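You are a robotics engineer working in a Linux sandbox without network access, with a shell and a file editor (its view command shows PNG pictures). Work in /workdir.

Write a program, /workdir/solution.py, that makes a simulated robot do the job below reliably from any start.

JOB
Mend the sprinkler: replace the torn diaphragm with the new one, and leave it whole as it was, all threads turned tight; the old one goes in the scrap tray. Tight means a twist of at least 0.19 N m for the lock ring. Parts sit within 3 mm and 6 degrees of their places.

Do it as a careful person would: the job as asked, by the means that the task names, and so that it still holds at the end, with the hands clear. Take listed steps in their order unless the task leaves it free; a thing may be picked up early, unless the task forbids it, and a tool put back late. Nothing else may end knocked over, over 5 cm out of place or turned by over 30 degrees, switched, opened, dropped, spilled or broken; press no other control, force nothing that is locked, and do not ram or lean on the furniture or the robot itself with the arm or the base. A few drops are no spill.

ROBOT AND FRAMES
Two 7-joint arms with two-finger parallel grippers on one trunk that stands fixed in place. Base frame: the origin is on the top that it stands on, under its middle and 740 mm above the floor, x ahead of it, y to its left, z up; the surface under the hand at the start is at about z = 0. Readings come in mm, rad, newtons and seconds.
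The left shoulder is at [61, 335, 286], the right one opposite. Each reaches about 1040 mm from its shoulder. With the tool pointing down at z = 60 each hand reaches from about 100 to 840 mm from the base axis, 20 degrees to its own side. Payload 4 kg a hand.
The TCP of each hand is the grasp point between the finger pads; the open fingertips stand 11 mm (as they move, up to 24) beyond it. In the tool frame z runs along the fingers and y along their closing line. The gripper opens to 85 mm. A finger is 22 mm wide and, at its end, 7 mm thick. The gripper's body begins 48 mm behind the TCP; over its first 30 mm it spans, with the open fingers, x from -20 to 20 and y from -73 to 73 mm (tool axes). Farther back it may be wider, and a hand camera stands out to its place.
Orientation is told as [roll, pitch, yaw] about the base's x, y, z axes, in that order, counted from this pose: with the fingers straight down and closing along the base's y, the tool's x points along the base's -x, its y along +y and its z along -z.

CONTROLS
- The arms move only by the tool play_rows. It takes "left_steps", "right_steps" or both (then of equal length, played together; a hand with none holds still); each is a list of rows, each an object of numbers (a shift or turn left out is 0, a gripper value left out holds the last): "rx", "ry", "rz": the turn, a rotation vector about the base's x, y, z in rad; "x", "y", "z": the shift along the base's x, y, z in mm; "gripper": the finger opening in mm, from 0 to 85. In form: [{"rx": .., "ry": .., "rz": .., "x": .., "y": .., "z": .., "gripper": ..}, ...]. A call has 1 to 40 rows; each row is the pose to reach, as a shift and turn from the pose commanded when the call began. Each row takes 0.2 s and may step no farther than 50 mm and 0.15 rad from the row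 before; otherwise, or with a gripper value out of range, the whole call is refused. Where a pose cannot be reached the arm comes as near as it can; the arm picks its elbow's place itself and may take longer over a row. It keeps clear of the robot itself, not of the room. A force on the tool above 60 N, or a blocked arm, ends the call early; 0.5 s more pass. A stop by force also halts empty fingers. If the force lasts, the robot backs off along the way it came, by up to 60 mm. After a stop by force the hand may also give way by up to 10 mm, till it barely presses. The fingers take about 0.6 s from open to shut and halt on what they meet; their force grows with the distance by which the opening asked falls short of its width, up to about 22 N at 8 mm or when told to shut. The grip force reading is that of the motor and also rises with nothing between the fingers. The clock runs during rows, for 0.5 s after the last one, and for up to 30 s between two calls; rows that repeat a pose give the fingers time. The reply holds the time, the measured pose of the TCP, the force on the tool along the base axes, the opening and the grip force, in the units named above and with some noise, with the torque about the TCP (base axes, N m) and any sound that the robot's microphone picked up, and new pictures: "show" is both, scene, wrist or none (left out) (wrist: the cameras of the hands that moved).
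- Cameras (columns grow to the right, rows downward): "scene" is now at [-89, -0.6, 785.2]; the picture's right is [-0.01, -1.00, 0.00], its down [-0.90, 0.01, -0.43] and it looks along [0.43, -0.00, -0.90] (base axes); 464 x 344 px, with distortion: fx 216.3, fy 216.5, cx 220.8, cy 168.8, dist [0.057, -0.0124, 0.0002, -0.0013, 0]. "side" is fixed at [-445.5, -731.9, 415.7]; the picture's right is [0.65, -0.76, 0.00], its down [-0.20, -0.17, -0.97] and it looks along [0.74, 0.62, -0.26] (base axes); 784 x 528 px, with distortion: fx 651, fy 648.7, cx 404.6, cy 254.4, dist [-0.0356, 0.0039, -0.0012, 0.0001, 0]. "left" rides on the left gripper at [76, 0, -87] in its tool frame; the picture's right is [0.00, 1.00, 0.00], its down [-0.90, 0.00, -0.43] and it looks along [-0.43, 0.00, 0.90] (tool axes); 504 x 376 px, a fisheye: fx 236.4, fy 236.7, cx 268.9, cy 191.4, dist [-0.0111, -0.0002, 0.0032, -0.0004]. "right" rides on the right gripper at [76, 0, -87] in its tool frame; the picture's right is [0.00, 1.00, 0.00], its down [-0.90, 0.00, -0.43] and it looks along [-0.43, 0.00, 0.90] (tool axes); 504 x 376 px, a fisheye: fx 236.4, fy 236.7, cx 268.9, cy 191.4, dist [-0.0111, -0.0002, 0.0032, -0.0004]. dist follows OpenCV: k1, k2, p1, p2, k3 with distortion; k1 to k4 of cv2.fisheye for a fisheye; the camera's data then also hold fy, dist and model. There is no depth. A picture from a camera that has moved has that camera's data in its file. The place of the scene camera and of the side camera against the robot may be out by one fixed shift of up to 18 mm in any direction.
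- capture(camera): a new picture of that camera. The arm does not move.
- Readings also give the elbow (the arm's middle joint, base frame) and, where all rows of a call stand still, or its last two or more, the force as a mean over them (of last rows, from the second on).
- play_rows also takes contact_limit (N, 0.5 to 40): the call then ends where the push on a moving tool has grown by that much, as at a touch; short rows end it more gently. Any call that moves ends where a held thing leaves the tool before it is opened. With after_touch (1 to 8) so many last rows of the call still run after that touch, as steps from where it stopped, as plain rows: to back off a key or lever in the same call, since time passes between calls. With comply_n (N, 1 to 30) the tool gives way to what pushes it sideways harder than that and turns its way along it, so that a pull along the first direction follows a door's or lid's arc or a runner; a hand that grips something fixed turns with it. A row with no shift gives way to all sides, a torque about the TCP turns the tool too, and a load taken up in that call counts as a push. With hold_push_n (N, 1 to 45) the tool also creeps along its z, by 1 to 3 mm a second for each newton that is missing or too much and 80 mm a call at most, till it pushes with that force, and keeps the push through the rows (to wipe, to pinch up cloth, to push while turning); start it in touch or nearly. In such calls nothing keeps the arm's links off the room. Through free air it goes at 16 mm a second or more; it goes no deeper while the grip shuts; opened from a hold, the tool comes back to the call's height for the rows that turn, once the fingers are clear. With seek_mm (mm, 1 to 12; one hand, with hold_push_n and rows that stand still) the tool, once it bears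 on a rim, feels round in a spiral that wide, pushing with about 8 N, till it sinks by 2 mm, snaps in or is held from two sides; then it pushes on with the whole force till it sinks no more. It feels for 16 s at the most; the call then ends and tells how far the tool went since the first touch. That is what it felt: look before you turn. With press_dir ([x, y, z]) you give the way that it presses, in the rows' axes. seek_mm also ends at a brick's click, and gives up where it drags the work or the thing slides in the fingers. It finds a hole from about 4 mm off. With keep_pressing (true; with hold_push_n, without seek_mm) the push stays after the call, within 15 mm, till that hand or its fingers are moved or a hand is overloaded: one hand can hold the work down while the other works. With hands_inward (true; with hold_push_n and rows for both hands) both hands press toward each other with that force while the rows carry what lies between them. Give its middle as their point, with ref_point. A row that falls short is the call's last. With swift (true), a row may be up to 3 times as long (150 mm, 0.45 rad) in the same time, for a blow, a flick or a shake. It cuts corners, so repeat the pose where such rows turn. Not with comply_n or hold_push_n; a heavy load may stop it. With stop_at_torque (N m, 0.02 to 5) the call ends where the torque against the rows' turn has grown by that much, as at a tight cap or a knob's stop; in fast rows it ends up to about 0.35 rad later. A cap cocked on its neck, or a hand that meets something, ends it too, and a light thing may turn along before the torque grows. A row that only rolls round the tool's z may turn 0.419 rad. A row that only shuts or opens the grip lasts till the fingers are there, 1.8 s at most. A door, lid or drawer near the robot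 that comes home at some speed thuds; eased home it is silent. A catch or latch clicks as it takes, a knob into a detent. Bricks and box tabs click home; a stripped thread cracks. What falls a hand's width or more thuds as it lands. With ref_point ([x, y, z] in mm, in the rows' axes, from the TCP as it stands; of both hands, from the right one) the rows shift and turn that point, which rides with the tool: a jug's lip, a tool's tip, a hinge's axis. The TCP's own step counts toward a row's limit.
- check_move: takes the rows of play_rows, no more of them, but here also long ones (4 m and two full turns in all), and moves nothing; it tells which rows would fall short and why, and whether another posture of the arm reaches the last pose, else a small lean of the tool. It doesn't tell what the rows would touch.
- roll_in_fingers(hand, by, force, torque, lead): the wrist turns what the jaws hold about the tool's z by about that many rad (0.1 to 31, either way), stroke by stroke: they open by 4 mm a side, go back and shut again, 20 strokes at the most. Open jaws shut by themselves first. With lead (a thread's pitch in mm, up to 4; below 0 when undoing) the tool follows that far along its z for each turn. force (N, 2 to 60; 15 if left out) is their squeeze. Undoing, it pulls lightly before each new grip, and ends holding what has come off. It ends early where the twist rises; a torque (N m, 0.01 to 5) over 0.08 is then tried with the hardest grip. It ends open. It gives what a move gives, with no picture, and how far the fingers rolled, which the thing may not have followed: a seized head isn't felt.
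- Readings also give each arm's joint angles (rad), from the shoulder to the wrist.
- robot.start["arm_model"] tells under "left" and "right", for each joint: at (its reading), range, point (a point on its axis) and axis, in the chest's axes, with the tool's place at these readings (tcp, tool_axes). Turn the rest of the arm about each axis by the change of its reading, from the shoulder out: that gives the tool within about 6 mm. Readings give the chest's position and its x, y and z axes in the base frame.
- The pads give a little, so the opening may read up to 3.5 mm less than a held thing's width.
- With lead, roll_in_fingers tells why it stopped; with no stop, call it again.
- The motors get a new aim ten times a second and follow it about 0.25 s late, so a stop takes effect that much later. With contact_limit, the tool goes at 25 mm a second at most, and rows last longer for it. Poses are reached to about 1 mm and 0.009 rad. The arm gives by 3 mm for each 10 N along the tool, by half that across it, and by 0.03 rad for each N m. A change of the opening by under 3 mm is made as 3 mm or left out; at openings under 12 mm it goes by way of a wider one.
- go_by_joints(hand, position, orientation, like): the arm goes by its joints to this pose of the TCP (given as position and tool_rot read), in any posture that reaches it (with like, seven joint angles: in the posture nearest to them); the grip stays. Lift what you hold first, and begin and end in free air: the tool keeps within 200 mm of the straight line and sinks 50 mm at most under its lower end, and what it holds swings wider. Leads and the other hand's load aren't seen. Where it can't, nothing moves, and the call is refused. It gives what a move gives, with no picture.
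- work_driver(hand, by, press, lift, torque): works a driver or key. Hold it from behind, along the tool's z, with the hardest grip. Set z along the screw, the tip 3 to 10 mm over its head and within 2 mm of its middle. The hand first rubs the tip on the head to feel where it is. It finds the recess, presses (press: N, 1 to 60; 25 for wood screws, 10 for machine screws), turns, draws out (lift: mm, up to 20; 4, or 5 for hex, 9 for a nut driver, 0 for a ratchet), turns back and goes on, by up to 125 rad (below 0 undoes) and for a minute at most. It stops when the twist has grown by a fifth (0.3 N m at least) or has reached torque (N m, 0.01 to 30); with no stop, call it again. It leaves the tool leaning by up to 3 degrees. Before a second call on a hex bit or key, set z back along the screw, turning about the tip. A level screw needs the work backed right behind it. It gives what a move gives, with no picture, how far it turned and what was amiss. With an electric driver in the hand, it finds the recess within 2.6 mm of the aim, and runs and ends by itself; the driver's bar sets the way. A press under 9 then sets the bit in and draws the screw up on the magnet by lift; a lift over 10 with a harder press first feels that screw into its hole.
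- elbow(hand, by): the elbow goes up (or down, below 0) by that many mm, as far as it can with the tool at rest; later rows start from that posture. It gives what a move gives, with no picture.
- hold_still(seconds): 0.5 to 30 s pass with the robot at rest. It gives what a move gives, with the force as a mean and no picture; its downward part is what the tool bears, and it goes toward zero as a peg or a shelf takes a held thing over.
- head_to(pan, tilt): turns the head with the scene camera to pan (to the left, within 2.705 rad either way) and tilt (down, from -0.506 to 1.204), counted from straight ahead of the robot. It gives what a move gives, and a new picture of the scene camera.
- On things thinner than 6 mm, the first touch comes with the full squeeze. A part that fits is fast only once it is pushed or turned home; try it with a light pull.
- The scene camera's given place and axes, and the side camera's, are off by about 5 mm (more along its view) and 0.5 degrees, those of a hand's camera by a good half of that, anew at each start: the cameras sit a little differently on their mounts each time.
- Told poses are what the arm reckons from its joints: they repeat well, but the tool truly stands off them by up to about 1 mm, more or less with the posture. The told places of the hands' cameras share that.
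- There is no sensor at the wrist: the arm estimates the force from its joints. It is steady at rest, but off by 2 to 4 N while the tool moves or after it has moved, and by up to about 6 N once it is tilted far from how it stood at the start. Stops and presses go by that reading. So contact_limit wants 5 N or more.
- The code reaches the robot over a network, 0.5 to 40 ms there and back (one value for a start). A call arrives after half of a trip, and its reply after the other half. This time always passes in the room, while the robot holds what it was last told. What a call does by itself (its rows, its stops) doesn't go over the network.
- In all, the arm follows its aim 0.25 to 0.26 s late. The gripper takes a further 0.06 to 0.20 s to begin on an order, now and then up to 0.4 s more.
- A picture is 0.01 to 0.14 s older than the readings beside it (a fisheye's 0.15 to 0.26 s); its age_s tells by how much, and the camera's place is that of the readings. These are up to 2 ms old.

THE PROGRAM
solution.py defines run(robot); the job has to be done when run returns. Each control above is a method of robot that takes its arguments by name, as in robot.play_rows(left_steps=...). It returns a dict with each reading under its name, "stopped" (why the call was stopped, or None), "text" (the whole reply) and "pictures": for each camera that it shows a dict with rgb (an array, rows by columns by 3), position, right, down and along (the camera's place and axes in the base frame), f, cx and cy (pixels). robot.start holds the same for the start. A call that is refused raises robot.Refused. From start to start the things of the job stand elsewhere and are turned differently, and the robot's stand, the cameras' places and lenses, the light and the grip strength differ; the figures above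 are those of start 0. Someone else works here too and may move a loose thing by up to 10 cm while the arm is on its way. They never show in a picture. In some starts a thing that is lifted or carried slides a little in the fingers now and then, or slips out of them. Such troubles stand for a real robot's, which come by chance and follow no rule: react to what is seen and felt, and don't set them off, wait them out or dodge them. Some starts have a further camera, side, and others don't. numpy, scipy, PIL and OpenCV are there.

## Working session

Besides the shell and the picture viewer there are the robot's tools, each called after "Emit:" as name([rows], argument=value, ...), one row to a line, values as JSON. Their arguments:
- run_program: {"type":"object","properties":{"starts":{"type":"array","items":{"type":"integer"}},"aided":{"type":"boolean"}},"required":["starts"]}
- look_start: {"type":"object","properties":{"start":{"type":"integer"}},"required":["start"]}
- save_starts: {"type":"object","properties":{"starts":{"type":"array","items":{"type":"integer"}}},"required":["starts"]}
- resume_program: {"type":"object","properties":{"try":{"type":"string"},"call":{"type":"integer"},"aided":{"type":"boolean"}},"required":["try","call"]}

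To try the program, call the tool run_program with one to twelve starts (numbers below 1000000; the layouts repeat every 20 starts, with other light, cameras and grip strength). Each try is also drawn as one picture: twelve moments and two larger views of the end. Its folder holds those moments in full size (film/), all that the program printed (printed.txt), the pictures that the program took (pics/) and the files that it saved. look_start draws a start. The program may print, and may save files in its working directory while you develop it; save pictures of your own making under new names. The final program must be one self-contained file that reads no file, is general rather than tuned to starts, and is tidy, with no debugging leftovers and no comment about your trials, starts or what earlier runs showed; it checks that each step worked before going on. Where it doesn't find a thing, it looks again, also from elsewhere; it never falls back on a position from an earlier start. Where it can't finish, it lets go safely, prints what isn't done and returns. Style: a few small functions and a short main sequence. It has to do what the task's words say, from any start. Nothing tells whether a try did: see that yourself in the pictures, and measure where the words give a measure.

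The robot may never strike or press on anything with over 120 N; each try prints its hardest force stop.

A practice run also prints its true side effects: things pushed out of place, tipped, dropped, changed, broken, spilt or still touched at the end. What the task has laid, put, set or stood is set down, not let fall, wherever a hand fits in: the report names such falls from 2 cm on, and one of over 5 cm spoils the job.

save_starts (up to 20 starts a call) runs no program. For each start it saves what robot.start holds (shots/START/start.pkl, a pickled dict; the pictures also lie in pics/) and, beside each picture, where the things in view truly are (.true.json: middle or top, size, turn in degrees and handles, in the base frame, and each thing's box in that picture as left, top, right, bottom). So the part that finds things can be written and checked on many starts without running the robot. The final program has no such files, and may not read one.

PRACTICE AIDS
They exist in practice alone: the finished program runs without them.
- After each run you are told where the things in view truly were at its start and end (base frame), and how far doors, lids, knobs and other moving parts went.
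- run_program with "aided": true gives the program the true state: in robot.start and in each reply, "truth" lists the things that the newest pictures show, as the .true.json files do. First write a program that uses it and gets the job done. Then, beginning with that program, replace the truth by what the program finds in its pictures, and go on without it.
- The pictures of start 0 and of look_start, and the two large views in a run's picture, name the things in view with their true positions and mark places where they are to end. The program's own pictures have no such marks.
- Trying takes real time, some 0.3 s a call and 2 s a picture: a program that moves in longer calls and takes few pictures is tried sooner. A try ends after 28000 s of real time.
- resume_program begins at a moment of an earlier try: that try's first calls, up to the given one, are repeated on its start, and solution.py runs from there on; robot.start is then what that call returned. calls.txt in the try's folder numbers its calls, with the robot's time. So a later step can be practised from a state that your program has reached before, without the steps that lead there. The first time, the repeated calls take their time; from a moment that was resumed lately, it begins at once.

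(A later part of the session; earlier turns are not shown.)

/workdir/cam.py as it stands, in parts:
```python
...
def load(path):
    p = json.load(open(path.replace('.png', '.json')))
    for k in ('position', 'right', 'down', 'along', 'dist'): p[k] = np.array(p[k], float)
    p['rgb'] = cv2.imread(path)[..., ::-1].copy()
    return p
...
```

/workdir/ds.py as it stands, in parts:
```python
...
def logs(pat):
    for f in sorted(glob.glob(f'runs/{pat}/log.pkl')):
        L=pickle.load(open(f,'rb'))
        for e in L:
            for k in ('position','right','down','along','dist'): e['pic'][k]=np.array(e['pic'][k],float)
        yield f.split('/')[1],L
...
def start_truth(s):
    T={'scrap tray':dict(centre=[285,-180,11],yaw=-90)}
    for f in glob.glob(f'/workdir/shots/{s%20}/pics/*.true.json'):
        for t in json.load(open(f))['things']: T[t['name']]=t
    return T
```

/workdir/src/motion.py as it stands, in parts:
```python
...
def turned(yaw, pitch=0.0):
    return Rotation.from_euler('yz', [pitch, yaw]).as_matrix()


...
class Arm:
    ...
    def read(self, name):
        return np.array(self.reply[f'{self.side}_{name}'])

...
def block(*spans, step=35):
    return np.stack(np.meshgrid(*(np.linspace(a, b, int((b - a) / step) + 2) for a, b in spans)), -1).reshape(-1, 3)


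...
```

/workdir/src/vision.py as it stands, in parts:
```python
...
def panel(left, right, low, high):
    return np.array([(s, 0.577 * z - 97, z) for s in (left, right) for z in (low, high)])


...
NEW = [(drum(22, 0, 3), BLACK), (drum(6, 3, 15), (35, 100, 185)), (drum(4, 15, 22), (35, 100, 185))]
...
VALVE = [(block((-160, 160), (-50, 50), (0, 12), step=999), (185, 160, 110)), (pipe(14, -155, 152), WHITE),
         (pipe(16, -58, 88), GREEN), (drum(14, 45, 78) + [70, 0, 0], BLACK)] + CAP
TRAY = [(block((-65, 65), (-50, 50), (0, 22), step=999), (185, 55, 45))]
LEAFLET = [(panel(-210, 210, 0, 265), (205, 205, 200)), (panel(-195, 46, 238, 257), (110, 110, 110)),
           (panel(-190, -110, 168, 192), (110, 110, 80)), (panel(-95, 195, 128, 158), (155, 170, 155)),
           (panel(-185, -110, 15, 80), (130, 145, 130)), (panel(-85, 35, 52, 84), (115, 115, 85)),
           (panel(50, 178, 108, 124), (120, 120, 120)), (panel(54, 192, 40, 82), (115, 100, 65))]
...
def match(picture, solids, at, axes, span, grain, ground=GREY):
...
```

```bash
cd /workdir && cat src/vision.py && cat src/aid1.py
```

```text
GREY, BLACK, WHITE, GREEN = (150, 150, 145), (25, 25, 30), (220, 220, 215), (35, 95, 55)
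CONTRASTS = np.float32([[0.33, 0.8, -0.3], [0.33, -0.8, -0.3], [0.33, 0.0, 0.6]])


def drum(radius, low, high):
    angles = np.linspace(0, 2 * np.pi, 36, endpoint=False)
    return np.vstack([np.c_[radius * np.cos(angles), radius * np.sin(angles), np.full(36, z)] for z in (low, high)])


def pipe(radius, start, end):
    return drum(radius, start, end)[:, ::-1] + [0, 0, 33]


def panel(left, right, low, high):
    return np.array([(s, 0.577 * z - 97, z) for s in (left, right) for z in (low, high)])


RING = [(drum(30, 0, 20), BLACK), (drum(19, 20, 20), (60, 60, 55))]
BONNET = [(drum(22, 0, 4), GREEN), (drum(18, 4, 30), GREEN), (drum(5, 37, 37), WHITE)]
SPRING = [(drum(7, 0, 16), (120, 120, 120)), (drum(7, 16, 16), (175, 175, 175)), (drum(4, 16, 16), (70, 70, 70))]
NEW = [(drum(22, 0, 3), BLACK), (drum(6, 3, 15), (35, 100, 185)), (drum(4, 15, 22), (35, 100, 185))]
TORN = [(drum(22, 0, 3), (115, 110, 100)), (drum(6, 3, 15), (165, 130, 60)), (drum(4, 15, 22), (165, 130, 60))]
CAP = [(drum(30, 50, 70), BLACK), (drum(18, 70, 91), GREEN), (drum(5, 98, 98), WHITE)]
VALVE = [(block((-160, 160), (-50, 50), (0, 12), step=999), (185, 160, 110)), (pipe(14, -155, 152), WHITE),
         (pipe(16, -58, 88), GREEN), (drum(14, 45, 78) + [70, 0, 0], BLACK)] + CAP
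TRAY = [(block((-65, 65), (-50, 50), (0, 22), step=999), (185, 55, 45))]
LEAFLET = [(panel(-210, 210, 0, 265), (205, 205, 200)), (panel(-195, 46, 238, 257), (110, 110, 110)),
           (panel(-190, -110, 168, 192), (110, 110, 80)), (panel(-95, 195, 128, 158), (155, 170, 155)),
           (panel(-185, -110, 15, 80), (130, 145, 130)), (panel(-85, 35, 52, 84), (115, 115, 85)),
           (panel(50, 178, 108, 124), (120, 120, 120)), (panel(54, 192, 40, 82), (115, 100, 65))]


def project(picture, points):
    x, y, z = ((points - picture['position']) @ np.array(picture[axis]) for axis in ('right', 'down', 'along'))
    k = picture['dist']
    if picture['model'] == 'fisheye':
        radius = np.hypot(x, y) + 1e-9
        angle = np.arctan2(radius, z)
        scale = angle * np.polyval([*k[::-1], 1], angle ** 2) / radius
    else:
        z = np.maximum(z, 1)
        scale = np.polyval([k[4], k[1], k[0], 1], np.minimum((x * x + y * y) / z ** 2, 3)) / z
    return np.float32(picture['cx'] + picture['f'] * x * scale), np.float32(picture['cy'] + picture['fy'] * y * scale)


def from_above(picture, centre, cells, grain):
    steps = np.arange(-cells, cells + 1) * grain
    u, v = project(picture, np.stack(np.meshgrid(steps, steps, 0), -1)[:, :, 0] + centre)
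    return np.float32(cv2.remap(picture['rgb'], u, v, cv2.INTER_LINEAR, borderMode=cv2.BORDER_REPLICATE))


def edges(image):
    image = image @ CONTRASTS
    return cv2.GaussianBlur(image, (0, 0), 1.2) - cv2.GaussianBlur(image, (0, 0), 4)


def match(picture, solids, at, axes, span, grain, ground=GREY):
    eye = np.array(picture['position'])
    solids = [(points @ axes.T + at, colour) for points, colour in solids]
    level = np.vstack([points for points, _ in solids])[:, 2].mean()
    outlines = [(eye + (points - eye) * (level - eye[2]) / (points[:, 2:] - eye[2]) - at)[:, :2] / grain
                for points, _ in solids]
    half, reach = int(np.abs(np.vstack(outlines)).max()) + 7, int(span / grain) + 2
    canvas = np.full((8 * half + 4, 8 * half + 4, 4), (*ground, 0), np.uint8)
    for outline, (_, colour) in zip(outlines, solids):
        cv2.fillConvexPoly(canvas, cv2.convexHull(np.int32((outline + half) * 64 + 24.5)), (*colour, 255), shift=4)
    canvas = np.float32(cv2.resize(canvas, (2 * half + 1,) * 2, interpolation=cv2.INTER_AREA))
    mask = cv2.dilate(canvas[..., 3], np.ones((7, 7))) / 255
    template = edges(canvas[..., :3])
    strength = np.sum(template ** 2 * mask[..., None])
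    view = edges(from_above(picture, np.r_[at[:2], level], half + reach, grain))
    overlap = cv2.matchTemplate(view, template * mask[..., None], cv2.TM_CCORR)
    energy = cv2.matchTemplate((view ** 2).sum(2), mask, cv2.TM_CCORR)
    scores = (overlap / np.sqrt(strength * (energy + 0.1 * strength)))[1:-1, 1:-1]
    _, score, _, (i, j) = cv2.minMaxLoc(scores)
    shift = [np.clip((c - a) / (2 * (2 * b - a - c) + 1e-9), -1, 1)
             for a, b, c in (overlap[j + 1, i:i + 3], overlap[j:j + 3, i + 1])]
    return score, at + np.r_[(np.array([i, j]) + 1 + shift - reach) * grain, 0]


def search(picture, solids, yaws, grain):
    """The best match anywhere within reach, as score, place and yaw."""
    def best(places, yaws, span):
        return max(((*match(picture, solids, at, turned(yaw), span, grain), yaw) for at in places for yaw in yaws),
                   key=lambda found: found[0])
    _, at, yaw = best([np.array([x, y, 0.0]) for x in (100, 340, 580) for y in (-360, -120, 120, 360)], yaws, 125)
    for step in (0.08, 0.02) if len(yaws) > 1 else (0,):
        score, at, yaw = best([at], yaw + step * np.arange(-3, 4), 30)
    return score, at, yaw
import pickle, json
np.set_printoptions(precision=2, suppress=True, linewidth=160)
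def note(arm, what):
    r = arm.reply
    ex = [l for l in r['text'].split('\n') if not l.startswith(('left_', 'right_', 'chest', 'head', 'time')) and 'joints allow' not in l and 'changed by as much' not in l and l.strip()]
    if ex: print('   NOTE', what, r['time'], arm.read('position'), [e[:170] for e in ex])

@dataclass
class Part:
    name: str
    radius: float
    height: float
    width: float
    opening: float
    hold: float
    seat: float
    at: np.ndarray = None
    def boxes(self):
        return [box(self.at + [0, 0, self.height / 2], (self.radius, self.radius, self.height / 2))]

class Job:
    def __init__(s, robot):
        s.robot = robot
        s.arms = [Arm(robot, 'left'), Arm(robot, 'right')]
        s.ring = Part('lock ring', 30, 20, 60, 76, 22, 50)
        s.bonnet = Part('valve bonnet', 22, 37, 36, 56, 35, 61)
        s.spring = Part('valve spring', 7, 16, 14, 28, 27, 73)
        s.torn = Part('torn diaphragm', 22, 22, 12, 24, 29.5, 58)
        s.new = Part('diaphragm', 22, 22, 12, 24, 29.5, 58)
        s.parts = [s.ring, s.bonnet, s.spring, s.torn, s.new]
        s.truth = {}; s.log = []; s.busy = None
    def shot(s, arm, tag, part=None):
        r = s.robot.capture(camera=arm.side if arm else 'scene')
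        T = {t['name']: t for t in r['truth']}
        s.truth.update(T)
        pic = r['pictures'][arm.side if arm else 'scene']
        s.log.append(dict(tag=tag, part=part.name if part else None, pic=pic, truth=T, side=arm.side if arm else None,
                          pose=arm.pose.copy() if arm else None, p=arm.read('position') if arm else None, rot=arm.read('tool_rot') if arm else None, w=arm.read('width') if arm else None))
        if part:
            t = T.get(part.name)
            if t:
                foot = np.array([*t['centre'][:2], t['foot_top_z'][0]])
                print('%3d %-8s %-14s foot' % (len(s.log) - 1, tag, part.name), foot, 'rel', foot - arm.read('position'), 'tilt', t['tilt'], 'yaw', t['yaw'], 'w', arm.read('width'), 't', arm.reply['time'])
                return foot
            print('%3d %-8s %-14s not seen' % (len(s.log) - 1, tag, part.name), 'w', arm.read('width'))
    def boxes(s, at=None):
        out = list(ROBOT)
        x, y, yaw = s.leaflet
        out.append(box(np.r_[x, y, 0] + turned(yaw) @ [0, 0, 133] + turned(yaw) @ [0, -21, 0], (4, 210, 153), yaw + np.pi / 2, 0.523))
        out.append(box(np.r_[x, y, 0] + turned(yaw) @ [0, 40, 65], (210, 60, 65), yaw))
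        for (x, y, yaw), bs in ((s.valve, [((0, 0, 6), (160, 50, 6)), ((0, 0, 25), (170, 24, 25)), ((0, 0, 49), (30, 30, 49)), ((85, 0, 50), (18, 18, 50))]), (s.tray, [((0, 0, 11), (65, 50, 11))])):
            if at is None or np.hypot(at[0] - x, at[1] - y) > 20:
                out += [box(np.r_[x, y, 0] + turned(yaw) @ c, h, yaw) for c, h in bs]
        for p in s.parts:
            if p.at is not None and (at is None or np.hypot(*(p.at - at)[:2]) > 20): out += p.boxes()
        return out
    def stance(s, arm, at, part, near=None):
        yaws = arm.yaws(at)
        best = None, 0
        for lean in (0, 0.2, -0.2, 0.35, -0.35):
            poses = []
            for yaw in yaws:
                pose = np.r_[at + [0, 0, part.hold - 18 + 11 * abs(lean)], yaw, lean]
                pose[:3] -= 18 * tool_axes(pose)[:, 2]
                poses.append(pose)
            c = np.min([clearance([backed(p, d) for p in poses], part.opening, s.boxes(at)) for d in (0, 20, 40, 65, 90)], 0)
            want = arm.bearing(at) + np.pi if near is None else near
            k = np.argmax(np.minimum(c, 35) + 5 * np.minimum(c, 10) - 3 * np.abs(yaws - want))
            if c[k] > 8: 
                return poses[k], c[k]
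            if c[k] > max(3, best[1]): best = poses[k], c[k]
        return best
    def park(s, arm):
        arm.move(changed(arm.pose, z=PARK))
        at = np.array([330, np.sign(arm.shoulder[1]) * 600, PARK])
        arm.settle(np.r_[at, arm.bearing(at) + np.pi, 0])
    def travel(s, arm, pose, opening):
        pose = raised(pose, TRAVEL)
        if s.busy is not None and s.busy.pose[2] < TRAVEL - 1: s.busy.move(raised(s.busy.pose, TRAVEL))
        if s.busy not in (None, arm): s.park(s.busy)
        if s.busy is not arm:
            arm.settle(changed(pose, z=PARK)); s.busy = arm
        for z in (TRAVEL, 230, 320):
            a, b = changed(arm.pose, z=z), changed(pose, z=z)
            if clearance(np.linspace(a, b, 15), opening, s.boxes()).min() > 12: break
        if z != TRAVEL: print('travel at', z)
        if abs(a[2] - arm.pose[2]) > 1: arm.move(a)
        arm.move(b)
        arm.settle(changed(pose, z=TRAVEL))
    def spot(s, arms, part):
        g = block((80, 560), (-400, 400), (0, 0), step=20); g = np.unique(g, axis=0)
        g = g[np.argsort(np.linalg.norm(g[:, :2] - s.valve[:2], axis=1))]
        for at in g:
            if not all(a.reaches(at, 30) for a in arms): continue
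            if any(p.at is not None and p is not part and np.hypot(*(p.at - at)[:2]) < 110 for p in s.parts): continue
            if min(np.linalg.norm(np.maximum(np.abs((at - c) @ A) - h, 0)) for c, h, A in s.boxes()) < part.radius + 25: continue
            st = [s.stance(a, at, part) for a in arms]
            if all(c > 22 and p[4] == 0 for p, c in st): return at
        raise Unfinished('no spot')
    def take(s, part, arms):
        for attempt in range(6):
            for arm in arms:
                pose, c = s.stance(arm, part.at, part, s.yaw if part.at[2] > 40 else None) if arm.reaches(part.at) else (None, 0)
                if pose is not None: break
            else: raise Unfinished('no stance for ' + part.name)
            print('take', part.name, arm.side, pose, 'clear', c)
            back = pose.copy(); back[:3] -= (70 - part.hold + part.height / 2 + (10 if part.at[2] > 40 else 0)) * tool_axes(pose)[:, 2]
            s.travel(arm, back, 60); arm.grip(max(45, part.opening))
            if part.at[2] < 40: s.shot(arm, 'hover', part)
            arm.move(back); at = s.shot(arm, 'look', part)
            if at is None:
                at = s.shot(None, 'scene'); t = s.truth[part.name]; at = np.array([*t['centre'][:2], t['foot_top_z'][0]])
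            if s.truth[part.name]['tilt'] > 12: raise Unfinished('tipped ' + part.name)
            far = np.hypot(*(at - part.at)[:2]) > 3
            pose[:2] += (at - part.at)[:2]; part.at = at
            if far: print('MOVED'); continue
            arm.grip(part.opening)
            arm.move(pose, step=5, contact_limit=10)
            arm.grip(0); s.shot(arm, 'gripped', part)
            arm.move(backed(pose, 25), step=8)
            arm.move(raised(pose, TRAVEL)); at = s.shot(arm, 'lifted', part)
            if arm.grip(0) < 6:
                print('LOST'); s.robot.hold_still(seconds=1); at = s.shot(arm, 'lost', part); s.shot(None, 'scene')
                if at is not None: part.at = at
                continue
            return arm, pose[4]
        raise Unfinished('could not take ' + part.name)
    def put(s, arm, part, at, lean=0, release=True):
        pose, c = s.stance(arm, at, part, s.yaw if at[2] > 40 else None)
        if lean:
            pose = np.r_[at + [0, 0, part.hold - 18 + 11 * abs(lean)], pose[3], lean]; pose[:3] -= 18 * tool_axes(pose)[:, 2]
        print('put', part.name, arm.side, pose, 'clear', c)
        part.at = None
        s.travel(arm, pose, part.opening); foot = s.shot(arm, 'carried', part)
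        if arm.grip(0) < 6:
            print('LOST'); s.robot.hold_still(seconds=1); s.shot(arm, 'lost', part); s.shot(None, 'scene'); t = s.truth[part.name]; part.at = np.array([*t['centre'][:2], t['foot_top_z'][0]])
            return False
        off = (foot - arm.read('position'))[:2]
        if np.hypot(*off) > 1.2 and not lean: print('SLID', off); pose[:2] -= off
        arm.move(backed(pose, 35 if at[2] > 40 else 15))
        arm.move(backed(pose, -6), step=3, contact_limit=6)
        print('   touch at', arm.read('position')[2] - pose[2], arm.read('contact_force')); s.shot(arm, 'down', part)
        part.at = at
        if release:
            arm.grip(part.opening)
            arm.move(raised(pose, at[2] + 70 + part.height / 2 + (10 if at[2] > 40 else 0))); f = s.shot(arm, 'left', part)
            if f is not None: part.at = f
        return True
    def bring(s, part, goal=None, release=True):
        for attempt in range(5):
            arm, lean = s.take(part, sorted(s.arms, key=lambda a: a is not s.worker))
            if arm is not s.worker or lean:
                s.put(arm, part, s.spot({arm, s.worker}, part), lean); continue
            if s.put(arm, part, s.spot([arm], part) if goal is None else goal, 0, release): return
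        raise Unfinished('could not bring ' + part.name)
    def sweep(s):
        arm = s.worker; at = np.r_[s.valve[:2], s.ring.seat + s.ring.hold]
        yaws = arm.yaws(at)
        c = clearance([np.r_[at, y, 0] for y in yaws], s.ring.opening, s.boxes(at))
        k = lo = hi = np.argmax(np.minimum(c, 35) - 3 * np.abs(yaws - yaws.mean()))
        while hi - lo < 19:
            a, b = (c[lo - 1] if lo else 0), (c[hi + 1] if hi < len(c) - 1 else 0)
            if max(a, b) < 10: break
            if a > b: lo -= 1
            else: hi += 1
        print('sweep', yaws[lo], yaws[k], yaws[hi], c.round())
        return yaws[lo], yaws[k], yaws[hi]
    def unscrew(s):
        arm = s.worker; lo, mid, hi = s.lo, s.yaw, s.hi
        pose = np.r_[s.valve[:2], 140, mid, 0]
        s.travel(arm, pose, 85); s.shot(arm, 'hover', s.ring)
        for y in (mid - 0.9, mid + 0.9, mid):
            arm.move(changed(pose, yaw=y)); s.shot(arm, 'cal', s.ring)
        arm.grip(s.ring.opening)
        arm.move(changed(pose, z=72), step=15)
        total = 0
        while total < 16.3:
            arm.move(changed(arm.pose, yaw=lo))
            w = arm.grip(0); f = arm.read('contact_force')
            d = min(hi - lo, 16.4 - total)
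            arm.move(changed(arm.pose, yaw=lo + d, z=arm.pose[2] + d * PITCH / 2 / np.pi)); total += d
            print('stroke', round(total, 2), w, f, arm.read('contact_force'), arm.read('torque'))
            arm.grip(s.ring.opening)
        arm.move(changed(arm.pose, yaw=mid))
        arm.move(changed(arm.pose, z=140))
        s.ring.at = s.shot(arm, 'free', s.ring)
    def screw(s):
        arm = s.worker; lo, mid, hi = s.lo, s.yaw, s.hi
        total = 0
        while total < 19:
            y0 = arm.pose[3]
            stop = arm.move(changed(arm.pose, yaw=lo, z=arm.pose[2] - (y0 - lo) * PITCH / 2 / np.pi), stop_at_torque=0.42); total += y0 - arm.pose[3]
            print('stroke', round(total, 2), bool(stop), arm.read('position'), arm.read('contact_force'), arm.read('torque'))
            if stop:
                for k in range(20):
                    if abs(arm.read('torque')[2]) > 0.55 or arm.pose[3] < lo: break
                    arm.move(changed(arm.pose, yaw=arm.pose[3] - 0.02)); total += 0.02
                    print('  creep', arm.read('tool_rot')[2], arm.read('torque')[2], end='')
                if abs(arm.read('torque')[2]) > 0.55: break
            arm.grip(s.ring.opening); arm.move(changed(arm.pose, yaw=hi)); arm.grip(0)
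        arm.grip(s.ring.opening); arm.move(changed(arm.pose, z=140)); s.shot(arm, 'tight', s.ring)
    def run(s):
        for arm in s.arms: arm.move(changed(arm.pose, z=PARK))
        for arm in s.arms: s.park(arm)
        s.robot.head_to(pan=0.0, tilt=1.1); s.shot(None, 'survey')
        for t in s.robot.start['truth']: s.truth.setdefault(t['name'], t)
        g = lambda n: np.array([*s.truth[n]['centre'][:2], np.radians(s.truth[n]['yaw'])])
        s.valve, s.tray, s.leaflet = g('lock ring'), g('scrap tray'), g('leaflet')
        s.new.at = g('diaphragm') * [1, 1, 0]
        s.worker = max(s.arms, key=lambda a: (a.reaches(s.valve), a.reaches(s.tray), a.reaches(s.new.at)))
        s.lo, s.yaw, s.hi = s.sweep()
        seat = lambda p: np.r_[s.valve[:2], p.seat]
        s.unscrew(); s.bring(s.ring)
        for p in (s.bonnet, s.spring):
            p.at = seat(p); s.bring(p)
        s.torn.at = seat(s.torn); s.bring(s.torn, np.r_[s.tray[:2], 4])
        for p in (s.new, s.spring, s.bonnet): s.bring(p, seat(p))
        s.bring(s.ring, seat(s.ring) + [0, 0, 8], False)
        s.screw()
        s.park(s.worker)

def run(robot):
    job = Job(robot)
    try:
        job.run()
    except (Unfinished, robot.Refused) as e:
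        print('UNFINISHED', e)
    finally:
        pickle.dump(job.log, open('log.pkl', 'wb'))
        print('_' * 1500)
```

```bash
cd /workdir && cat ds.py && cat t3.py && cat t5.py && cat t6.py && cat t8.py && nproc && free -g
```

```text
import pickle,glob,numpy as np,cv2
from cam import project
def logs(pat):
    for f in sorted(glob.glob(f'runs/{pat}/log.pkl')):
        L=pickle.load(open(f,'rb'))
        for e in L:
            for k in ('position','right','down','along','dist'): e['pic'][k]=np.array(e['pic'][k],float)
        yield f.split('/')[1],L
def foot(t): return np.array([*t['centre'][:2],t['foot_top_z'][0]],float)
def crop(pic,P,half=55,scale=2):
    u,v=project(pic,P).astype(int)
    im=cv2.copyMakeBorder(pic['rgb'][...,::-1],half,half,half,half,0)[v:v+2*half,u:u+2*half]
    return cv2.resize(im,None,fx=scale,fy=scale,interpolation=cv2.INTER_CUBIC)
import json
def start_truth(s):
    T={'scrap tray':dict(centre=[285,-180,11],yaw=-90)}
    for f in glob.glob(f'/workdir/shots/{s%20}/pics/*.true.json'):
        for t in json.load(open(f))['things']: T[t['name']]=t
    return T
import pickle,numpy as np,types
exec(open('/workdir/solution.py').read())
import json,glob,time,io,contextlib
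for st in range(20):
    S=pickle.load(open(f'/workdir/shots/{st}/start.pkl','rb'))
    T={}
    for f in glob.glob(f'/workdir/shots/{st}/pics/*.true.json'):
        for t in json.load(open(f))['things']: T[t['name']]=t
    if 'scrap tray' not in T: T['scrap tray']=dict(centre=[285,-180,0],yaw=-90)
    s=Job(types.SimpleNamespace(start=S)); s.truth=T
    g = lambda n: np.array([*s.truth[n]['centre'][:2], np.radians(s.truth[n]['yaw'])])
    s.valve, s.tray, s.leaflet = g('lock ring'), g('scrap tray'), g('leaflet')
    s.new.at = g('diaphragm') * [1, 1, 0]
    s.worker = max(s.arms, key=lambda a: (a.reaches(s.valve), a.reaches(s.tray), a.reaches(s.new.at)))
    t0=time.time()
    with contextlib.redirect_stdout(io.StringIO()): sw=s.sweep()
    out=[]
    for p in (s.ring,s.bonnet,s.spring):
        p.at=s.spot([s.worker],p); out.append(p.at[:2].round().astype(int).tolist())
    n=s.stance(s.worker,s.new.at,s.new)
    print(st,s.worker.side,np.round(sw,1),'spots',out,'new',n[0],round(n[1]),round(time.time()-t0,1))
from ds import *
import time
exec(open('src/motion.py').read()); exec(open('src/vision.py').read())
np.set_printoptions(precision=2,suppress=True,linewidth=170)
S={'lock ring':RING,'valve bonnet':BONNET,'valve spring':SPRING,'diaphragm':NEW,'torn diaphragm':TORN}
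I=np.eye(3)
def fit(pic,sol,at,ground=GREY):
    s,p=match(pic,sol,at,I,6,0.7,ground); return match(pic,sol,p,I,2,0.7,ground)
for name,L in logs('01[78]*'):
    cal=[e for e in L if e['tag']=='cal']
    if not cal: continue
    v=foot(cal[0]['truth']['lock ring'])*[1,1,0]
    A=[];b=[];sc=[]
    for e in cal:
        s,p=fit(e['pic'],CAP,v,(150,140,100)); sc.append(s)
        A.append(np.c_[np.eye(2),turned(e['rot'][2])[:2,:2]]); b.append((p-v)[:2])
    A=np.vstack(A);b=np.concatenate(b);x=np.linalg.lstsq(A,b,rcond=None)[0]
    out=''
    for e in L:
        if e['tag'] in('look','left') and e['side']==cal[0]['side'] and e['part'] in e['truth'] and not e['pose'][4]:
            f=foot(e['truth'][e['part']])
            if f[2]>2: continue
            s,p=fit(e['pic'],S[e['part']],f)
            d=turned(e['rot'][2])[:2,:2].T@(p-f)[:2]-x[2:]
            out+=' %s %.2f(%.1f,%.1f)'%(e['part'].split()[-1][:3],s,*d)
    print(name[4:],'valve',x[:2],'cam',x[2:],'res %.2f'%np.abs(A@x-b).max(),'%.2f'%min(sc),out)
from ds import *
from cam import load
import time,sys
exec(open('src/motion.py').read()); exec(open('src/vision.py').read())
np.set_printoptions(precision=0,suppress=True,linewidth=170)
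pics=[(int(n.split('start')[1]),L[0]['pic']) for n,L in logs('01[78]*')]
pics+=[(s,load(f'shots/{s}/pics/000_scene.png')) for s in (1,4,7,9,10,12,14,15,19)]
for s,pic in pics:
    T=start_truth(s); out=''; t0=time.time()
    for n,sol,yaws,g in (('lock ring',VALVE,np.arange(0,6.28,.2618),5),('scrap tray',TRAY,np.arange(0,3.14,.39),4),('leaflet',LEAFLET,np.arange(0,6.28,.2618),7),('diaphragm',NEW,[0],2.5)):
        sc,at,yaw=search(pic,sol,yaws,g)
        per=180 if n=='scrap tray' else 360
        out+=' | %s %.2f %s %d'%(n[:4],sc,at[:2]-T[n]['centre'][:2],(np.degrees(yaw)-T[n]['yaw']+per/2)%per-per/2 if n!='diaphragm' else 0)
    print(s,out,'%.1fs'%(time.time()-t0))
from ds import *
exec(open('src/motion.py').read()); exec(open('src/vision.py').read())
np.set_printoptions(precision=2,suppress=True,linewidth=170)
S={'lock ring':RING,'valve bonnet':BONNET,'valve spring':SPRING,'diaphragm':NEW}
I=np.eye(3)
import collections
R=collections.defaultdict(list)
for name,L in logs('01[78]*'):
    T=start_truth(int(name.split('start')[1])); v=np.array(T['lock ring']['centre'][:2])
    for e in L:
        if e['tag']=='hover' and e['part'] in e['truth'] and not e['pose'][4]:
            f=foot(e['truth'][e['part']])
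            if f[2]>2: continue
            c=[match(e['pic'],S[e['part']],f+[x,y,0],I,25,1.1) for x in range(-100,101,50) for y in range(-100,101,50)]
            tr=max(s for s,p in c if np.linalg.norm(p-f)<12)
            fs,fp=max(((s,p) for s,p in c if np.linalg.norm(p-f)>25),key=lambda a:a[0])
            R[e['part']].append('%.2f/%.2f'%(tr,fs))
for k,v in R.items(): print(k,' '.join(v))
2
               total        used        free      shared  buff/cache   available
Mem:               3           0           3           0           0           3
Swap:              0           0           0
```

View /workdir/start0/pics/000_side.png

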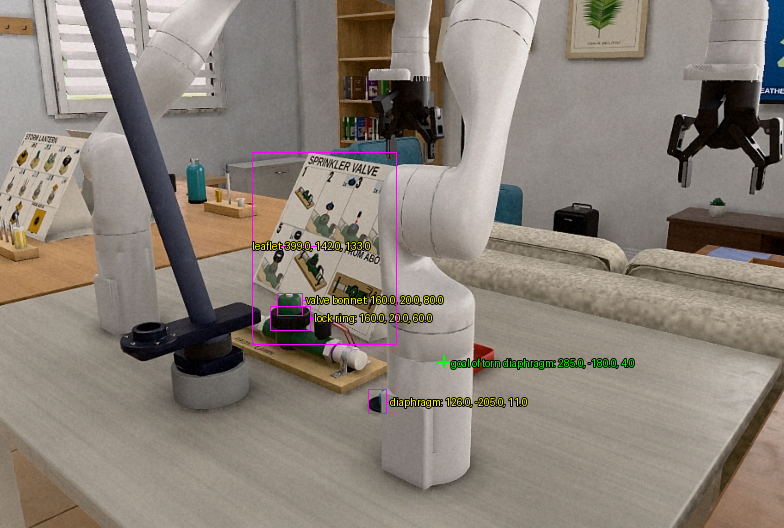

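```bash
cd /workdir && cat t7.py && cat cam.py && cat montage.py && ls runs | tail -15 && ls runs/018_start2 && python3 - <<'E'
from ds import *
for s in range(20):
    T=start_truth(s)
    print(s,*[ '%s %s %d |'%(n[:6],T[n]['centre'][:2],T[n]['yaw']) for n in ('lock ring','scrap tray','diaphragm','leaflet')])
E
```

```text
from ds import *
from cam import load
import time,sys
exec(open('src/motion.py').read()); exec(open('src/vision.py').read())
np.set_printoptions(precision=0,suppress=True,linewidth=170)
LEAFLET += [(panel(*p),(50,60,60)) for p in ((-66,-38,168,186),(132,156,168,188),(-30,-6,216,234),(168,194,214,236),(-128,-104,104,122),(-168,-132,54,80))]
pics=[(int(n.split('start')[1]),L[0]['pic']) for n,L in logs('01[78]*')]
pics+=[(s,load(f'shots/{s}/pics/000_scene.png')) for s in (1,4,7,9,10,12,14,15,19)]
for s,pic in pics:
    T=start_truth(s); t=T['leaflet']; at=np.array([*t['centre'][:2],0.]); out=''
    for g in (7,9,12):
        sc,p,yaw=search(pic,LEAFLET,np.radians(T['lock ring']['yaw'])+np.arange(-.75,.8,.15),g); out+=' | %.2f %s %d'%(sc,(p-at)[:2],np.degrees(yaw)-t['yaw'])
    print(s,out)
import numpy as np, cv2, json
def load(path):
    p = json.load(open(path.replace('.png', '.json')))
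    for k in ('position', 'right', 'down', 'along', 'dist'): p[k] = np.array(p[k], float)
    p['rgb'] = cv2.imread(path)[..., ::-1].copy()
    return p
def project(pic, P):
    d = np.asarray(P, float) - pic['position']
    x, y, z = d @ pic['right'], d @ pic['down'], d @ pic['along']
    k = pic['dist']
    if pic['model'] == 'fisheye':
        r = np.hypot(x, y) + 1e-9
        t = np.arctan2(r, z); t2 = t * t
        s = t * (1 + t2 * (k[0] + t2 * (k[1] + t2 * (k[2] + t2 * k[3])))) / r
        u, v = x * s, y * s
    else:
        z = np.maximum(z, 1e-3)
        x, y = x / z, y / z
        r2 = x * x + y * y
        s = 1 + r2 * (k[0] + r2 * (k[1] + r2 * k[4]))
        u = x * s + 2 * k[2] * x * y + k[3] * (r2 + 2 * x * x)
        v = y * s + k[2] * (r2 + 2 * y * y) + 2 * k[3] * x * y
    return np.stack([pic['cx'] + pic['f'] * u, pic['cy'] + pic['fy'] * v], -1)
def ray(pic, uv):
    K = np.array([[pic['f'], 0, pic['cx']], [0, pic['fy'], pic['cy']], [0, 0, 1]])
    uv = np.asarray(uv, float).reshape(-1, 1, 2)
    n = (cv2.fisheye.undistortPoints if pic['model'] == 'fisheye' else cv2.undistortPoints)(uv, K, pic['dist']).reshape(-1, 2)
    d = n[:, :1] * pic['right'] + n[:, 1:] * pic['down'] + pic['along']
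    return d / np.linalg.norm(d, axis=1, keepdims=True)
def on_plane(pic, uv, z):
    d = ray(pic, uv)
    return pic['position'] + d * ((z - pic['position'][2]) / d[:, 2:])
def ortho(pic, c, z, half, res):
    """rows: -x, cols: -y"""
    hx, hy = (half, half) if np.isscalar(half) else half
    gx = c[0] - np.arange(-hx, hx + res / 2, res); gy = c[1] - np.arange(-hy, hy + res / 2, res)
    X, Y = np.meshgrid(gx, gy, indexing='ij')
    uv = project(pic, np.stack([X, Y, np.full_like(X, z)], -1)).astype(np.float32)
    return cv2.remap(pic['rgb'], uv[..., 0], uv[..., 1], cv2.INTER_CUBIC), gx, gy
def triangulate(obs):
    A = np.zeros((3, 3)); b = np.zeros(3)
    for pic, uv in obs:
        d = ray(pic, uv)[0]; M = np.eye(3) - np.outer(d, d); A += M; b += M @ pic['position']
    return np.linalg.solve(A, b)
import cv2, numpy as np, sys
def montage(ims, cols, labels=None):
    h=max(i.shape[0] for i in ims); w=max(i.shape[1] for i in ims)
    rows=(len(ims)+cols-1)//cols
    M=np.zeros((rows*h,cols*w,3),np.uint8)
    for k,i in enumerate(ims):
        i=i.copy()
        if labels: cv2.putText(i,str(labels[k]),(4,16),0,0.55,(0,255,255),2)
        M[k//cols*h:k//cols*h+i.shape[0],k%cols*w:k%cols*w+i.shape[1]]=i
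    return M
015_start1
016_start12
016_start5
017_start12
017_start5
018_start0
018_start11
018_start13
018_start16
018_start17
018_start18
018_start2
018_start3
018_start6
018_start8
calls.txt
film
film.png
log.pkl
pics
printed.txt
solution.py
0 lock r [160.0, 20.0] -90 | scrap  [285, -180] -90 | diaphr [126.0, -205.0] 53 | leafle [399.0, 142.0] -101 |
1 lock r [260.0, 120.0] -90 | scrap  [385.0, -80.0] -90 | diaphr [171.0, -133.0] -86 | leafle [604.0, 216.0] -87 |
2 lock r [160.0, 20.0] -90 | scrap  [285.0, -180.0] -90 | diaphr [45.0, -194.0] -76 | leafle [453.0, 60.0] -90 |
3 lock r [420.0, 40.0] 180 | scrap  [220.0, -85.0] 180 | diaphr [230.0, 127.0] 146 | leafle [538.0, -237.0] 172 |
4 lock r [260.0, 120.0] -90 | scrap  [342.0, -119.0] -74 | diaphr [110.0, -22.0] 39 | leafle [570.0, 41.0] -84 |
5 lock r [310.0, 70.0] -90 | scrap  [435.0, -130.0] -90 | diaphr [200.0, -81.0] -101 | leafle [628.0, 159.0] -87 |
6 lock r [160.0, 120.0] -90 | scrap  [285.0, -80.0] -90 | diaphr [155.0, -85.0] -78 | leafle [445.0, 257.0] -94 |
7 lock r [160.0, 70.0] -90 | scrap  [245.0, -157.0] 92 | diaphr [108.0, -150.0] 24 | leafle [477.0, 46.0] -101 |
8 lock r [260.0, 70.0] -90 | scrap  [385.0, -130.0] -90 | diaphr [375.0, -18.0] 102 | leafle [594.0, 126.0] -95 |
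9 lock r [310.0, 70.0] -90 | scrap  [435.0, -130.0] -90 | diaphr [130.0, -79.0] -21 | leafle [579.0, 182.0] -103 |
10 lock r [260.0, 70.0] -90 | scrap  [385.0, -130.0] -90 | diaphr [200.0, -131.0] -171 | leafle [574.0, 204.0] -87 |
11 lock r [160.0, 120.0] -90 | scrap  [251.0, -104.0] 81 | diaphr [94.0, -198.0] 63 | leafle [481.0, 172.0] -81 |
12 lock r [210.0, 20.0] -90 | scrap  [335.0, -180.0] -90 | diaphr [96.0, -23.0] -164 | leafle [449.0, 121.0] -96 |
13 lock r [210.0, 70.0] -90 | scrap  [285.0, -196.0] 86 | diaphr [305.0, 40.0] -101 | leafle [534.0, 85.0] -86 |
14 lock r [260.0, 120.0] -90 | scrap  [385.0, -80.0] -90 | diaphr [402.0, 147.0] 45 | leafle [597.0, 97.0] -85 |
15 lock r [260.0, 120.0] -90 | scrap  [385.0, -80.0] -90 | diaphr [158.0, -123.0] 76 | leafle [538.0, 216.0] -87 |
16 lock r [110.0, 20.0] -90 | scrap  [235.0, -180.0] -90 | diaphr [39.0, -170.0] -80 | leafle [429.0, -19.0] -86 |
17 lock r [210.0, 170.0] -90 | scrap  [335.0, -30.0] -90 | diaphr [311.0, 225.0] 47 | leafle [528.0, 252.0] -96 |
18 lock r [110.0, -30.0] -90 | scrap  [235.0, -230.0] -90 | diaphr [-5.0, -208.0] -109 | leafle [320.0, 86.0] -94 |
19 lock r [210.0, 70.0] -90 | scrap  [335.0, -130.0] -90 | diaphr [134.0, -149.0] -151 | leafle [441.0, 188.0] -73 |
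```

```bash
cd /workdir && python3 - <<'E'
from ds import *
import collections
np.set_printoptions(precision=2,suppress=True,linewidth=170)
R=collections.defaultdict(list)
for name,L in logs('01[78]*'):
    for e in L:
        if e['pose'] is not None: R[e['tag']].append(e['p']-e['pose'][:3])
for k,v in R.items():
    v=np.array(v); print(k,len(v),'mean',v.mean(0),'sd',v.std(0),'p95',np.percentile(np.abs(v),95,axis=0))
E
grep -h "touch at" runs/018_start2/printed.txt | head -12; grep -h -A1 "stroke" runs/018_start2/printed.txt | cut -c1-330 | head -20
```

```text
hover 68 mean [-0.06 -0.   -0.05] sd [0.27 0.24 0.3 ] p95 [0.5  0.4  0.56]
cal 33 mean [ 0.01 -0.05 -0.  ] sd [0.3  0.22 0.27] p95 [0.54 0.4  0.48]
free 11 mean [-0.22 -0.06  0.47] sd [0.22 0.21 0.36] p95 [0.55 0.4  1.1 ]
look 91 mean [-0.1  -0.   -0.13] sd [0.34 0.38 0.45] p95 [0.7 0.7 0.8]
gripped 87 mean [-0.05 -0.   -0.05] sd [0.24 0.22 0.35] p95 [0.4 0.4 0.7]
lifted 87 mean [-0.13  0.03  0.26] sd [0.28 0.32 0.37] p95 [0.6 0.6 0.8]
carried 84 mean [ 0.05 -0.03  0.26] sd [0.9  0.36 3.35] p95 [0.5  0.68 0.68]
above 17 mean [-0.1  -0.05  0.  ] sd [0.32 0.41 0.34] p95 [0.54 0.61 0.66]
down 84 mean [ 0.2 -0.1  0. ] sd [0.88 0.81 0.  ] p95 [0.6 0.6 0. ]
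left 74 mean [-0.15 -0.15  0.63] sd [0.35 1.38 2.78] p95 [0.54 0.83 0.9 ]
tight 10 mean [-0.12  0.15  0.4 ] sd [0.43 0.34 0.41] p95 [0.77 0.66 0.9 ]
lost 2 mean [-0.6  0.1 -0.2] sd [0.  0.1 0.1] p95 [0.6  0.19 0.29]
   touch at 0.5 [-1.3  0.  -0.2]
   touch at 0.10000000000000142 [-0.3 -1.1  0.6]
   touch at -0.3999999999999986 [-0.4  0.3  0.4]
   touch at 0.8999999999999986 [-1.3 -0.1  0.4]
   touch at -0.20000000000000284 [-1.3  0.4 -0.4]
   touch at -0.4000000000000057 [-1.5 -0.5 -0.4]
   touch at -0.20000000000000284 [-1.1 -0.6 -0.4]
   touch at -0.20000000000000284 [-1.2  0.2  0.6]
stroke 2.85 60.1 [-0.5 -1.4  0.5] [-1.9 -0.2 -0.4] [ 0.1  -0.39 -0.12]
stroke 5.7 59.0 [-0.8  0.3 -1.1] [-1.3  0.3 -1.2] [-0.14 -0.27 -0.21]
stroke 8.55 59.0 [ 0.1 -0.5  0.3] [-1.  -1.3 -0.5] [ 0.15 -0.2  -0.15]
stroke 11.4 60.1 [-0.5  0.3 -0.2] [-1.4  0.  -0.4] [-0.07 -0.3  -0.15]
stroke 14.25 60.1 [-1.  -0.3 -0.5] [-0.3  0.4  0.2] [-0.17 -0.19 -0.21]
stroke 16.4 59.0 [-1.4  0.7  0.1] [-1.7  0.3 -0.6] [-0.11 -0.33 -0.1 ]
  5 free     lock ring      foot [160.  20.  58.] rel [  0.2  -0.2 -82.2] tilt 0 yaw 131.0 w 76.3 t 112.4
--
stroke 1.65 False [160.4  19.8  79.4] [-2.3 -0.3 -0.6] [-0.05 -0.31  0.06]
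stroke 4.5 False [160.1  19.8  77.7] [-1.8 -1.3 -0.3] [ 0.18 -0.46 -0.07]
stroke 7.35 False [160.1  20.2  76.7] [-1.9 -0.1 -0.2] [-0.14 -0.31 -0.11]
stroke 10.2 False [160.1  20.2  74.6] [-0.7  0.7  0.3] [-0.11 -0.24 -0.12]
stroke 13.05 False [160.   20.1  73.8] [ 0.1  0.2 -0.4] [-0.06 -0.11 -0.07]
   NOTE play 428.2 [159.6  20.4  72.5] ['stopped in row 21 (left hand): the torque grew by the amount asked; the commanded pose is now the measured one']
stroke 15.76 True [159.6  20.4  72.5] [-1.6  1.7  0.2] [-0.16 -0.36 -0.33]
  creep -0.682 0.15  creep -0.698 0.27  creep -0.701 0.77 63 tight    lock ring      foot [160.  20.  50.] rel [ -0.3   0.3 -90.7] tilt 0 yaw -51.0 w 76.3 t 433.0
```

```bash
cd /workdir && cat > t9.py <<'E'
from ds import *
from cam import load
import time,sys
exec(open('src/motion.py').read()); exec(open('src/vision.py').read())
np.set_printoptions(precision=0,suppress=True,linewidth=170)
LEAFLET += [(panel(*p),(50,60,60)) for p in ((-66,-38,168,186),(132,156,168,188),(-30,-6,216,234),(168,194,214,236),(-128,-104,104,122),(-168,-132,54,80))]
def search(picture, solids, yaws, grain):
    def tried(places, yaws, span):
        return sorted(((*match(picture, solids, at, turned(yaw), span, grain), yaw) for at in places for yaw in yaws), key=lambda f: -f[0])
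    def refined(score, at, yaw):
        for step in (0.08, 0.03):
            score, at, yaw = tried([at], yaw + step * np.arange(-1, 2), 30)[0]
        return score, at, yaw
    return max((refined(*f) for f in tried(block((20, 660), (-400, 400), (0, 0), step=161)[::2], yaws, 85)[:10]), key=lambda f: f[0])
pics=[(int(n.split('start')[1]),L[0]['pic']) for n,L in logs('01[78]*')]
pics+=[(s,load(f'shots/{s}/pics/000_scene.png')) for s in (1,4,7,9,10,12,14,15,19)]
for s,pic in pics:
    T=start_truth(s); out=''; t0=time.time()
    for n,sol,yaws,g in (('lock ring',VALVE,np.arange(0,6.28,.2618),5),('scrap tray',TRAY,np.arange(0,3.14,.2618),4),('leaflet',LEAFLET,np.arange(0,6.28,.2),9),('diaphragm',NEW,[0],2.5)):
        sc,at,yaw=search(pic,sol,yaws,g)
        per=180 if n=='scrap tray' else 360
        out+=' | %s %.2f %s %d'%(n[:4],sc,at[:2]-T[n]['centre'][:2],(np.degrees(yaw)-T[n]['yaw']+per/2)%per-per/2 if n!='diaphragm' else 0)
    print(s,out,'%.1fs'%(time.time()-t0))
E
python3 t9.py
```

```text
12  | lock 0.74 [ 6. -7.] 0 | scra 0.63 [ 5. -5.] 0 | leaf 0.67 [ 8. -9.] 0 | diap 0.73 [ 8. -5.] 0 10.9s
5  | lock 0.76 [-1. 11.] 0 | scra 0.65 [ 0. 10.] -1 | leaf 0.68 [10. 13.] -2 | diap 0.92 [-2. 12.] 0 11.1s
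0  | lock 0.80 [ 9. -7.] 0 | scra 0.74 [13. -6.] 0 | leaf 0.72 [12. -5.] 0 | diap 0.93 [12. -7.] 0 11.3s
11  | lock 0.75 [13. -7.] 0 | scra 0.63 [11. -7.] -1 | leaf 0.70 [16. -8.] -1 | diap 0.90 [11. -6.] 0 10.5s
13  | lock 0.80 [13. 18.] 0 | scra 0.75 [13. 19.] 0 | leaf 0.73 [20. 18.] -1 | diap 0.88 [15. 20.] 0 10.5s
16  | lock 0.75 [-7. -8.] 0 | scra 0.76 [-4. -7.] 0 | leaf 0.73 [-3. -6.] 0 | diap 0.93 [-6. -9.] 0 11.0s
17  | lock 0.74 [ 7. -2.] 0 | scra 0.70 [ 8. -3.] -1 | leaf 0.73 [13. -3.] 0 | diap 0.90 [9. 0.] 0 11.1s
18  | lock 0.74 [12. -3.] 0 | scra 0.73 [14. -1.] 0 | leaf 0.73 [ 9. -3.] 0 | diap 0.95 [14. -3.] 0 11.5s
2  | lock 0.79 [3. 8.] 0 | scra 0.75 [ 5. 10.] -1 | leaf 0.70 [5. 9.] 0 | diap 0.91 [ 4. 10.] 0 11.2s
3  | lock 0.74 [-14.   6.] 0 | scra 0.79 [-16.   7.] 0 | leaf 0.64 [-21.   8.] 0 | diap 0.92 [-14.   8.] 0 11.5s
6  | lock 0.73 [-9.  4.] 0 | scra 0.68 [-7.  6.] 0 | leaf 0.69 [-6.  7.] 0 | diap 0.91 [-8.  5.] 0 11.4s
8  | lock 0.75 [ 17. -25.] 0 | scra 0.64 [ 20. -22.] 0 | leaf 0.70 [ 20. -21.] 0 | diap 0.87 [ 20. -22.] 0 11.3s
1  | lock 0.76 [22. 12.] 0 | scra 0.76 [24. 12.] 0 | leaf 0.66 [32. 13.] 0 | diap 0.93 [20. 13.] 0 11.3s
4  | lock 0.75 [1. 4.] 0 | scra 0.69 [3. 3.] 0 | leaf 0.57 [-188. -433.] 80 | diap 0.77 [-1.  4.] 0 11.7s
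7  | lock 0.75 [-10.  11.] 0 | scra 0.64 [-9. 13.] 0 | leaf 0.60 [-8. 11.] 0 | diap 0.91 [-9. 12.] 0 11.4s
9  | lock 0.76 [-12.  -7.] 0 | scra 0.72 [-10.  -5.] 0 | leaf 0.50 [ 2. 98.] -80 | diap 0.92 [-11.  -6.] 0 11.1s
10  | lock 0.75 [ 10. -14.] 0 | scra 0.65 [ 11. -11.] -1 | leaf 0.59 [ 10. -13.] 0 | diap 0.90 [ 11. -12.] 0 11.7s
12  | lock 0.75 [ 9. -8.] 0 | scra 0.62 [ 8. -7.] -1 | leaf 0.62 [11. -9.] 0 | diap 0.76 [ 9. -6.] 0 11.6s
14  | lock 0.76 [ -1. -13.] -1 | scra 0.72 [  1. -14.] -1 | leaf 0.59 [ 10. -13.] -1 | diap 0.78 [  4. -11.] 0 11.1s
15  | lock 0.76 [1. 4.] 0 | scra 0.70 [3. 6.] 0 | leaf 0.57 [ -66. -604.] 82 | diap 0.93 [2. 5.] 0 11.4s
19  | lock 0.75 [-0. -5.] 0 | scra 0.63 [-1. -1.] -1 | leaf 0.60 [-0. -4.] 0 | diap 0.88 [ 1. -2.] 0 11.8s
```

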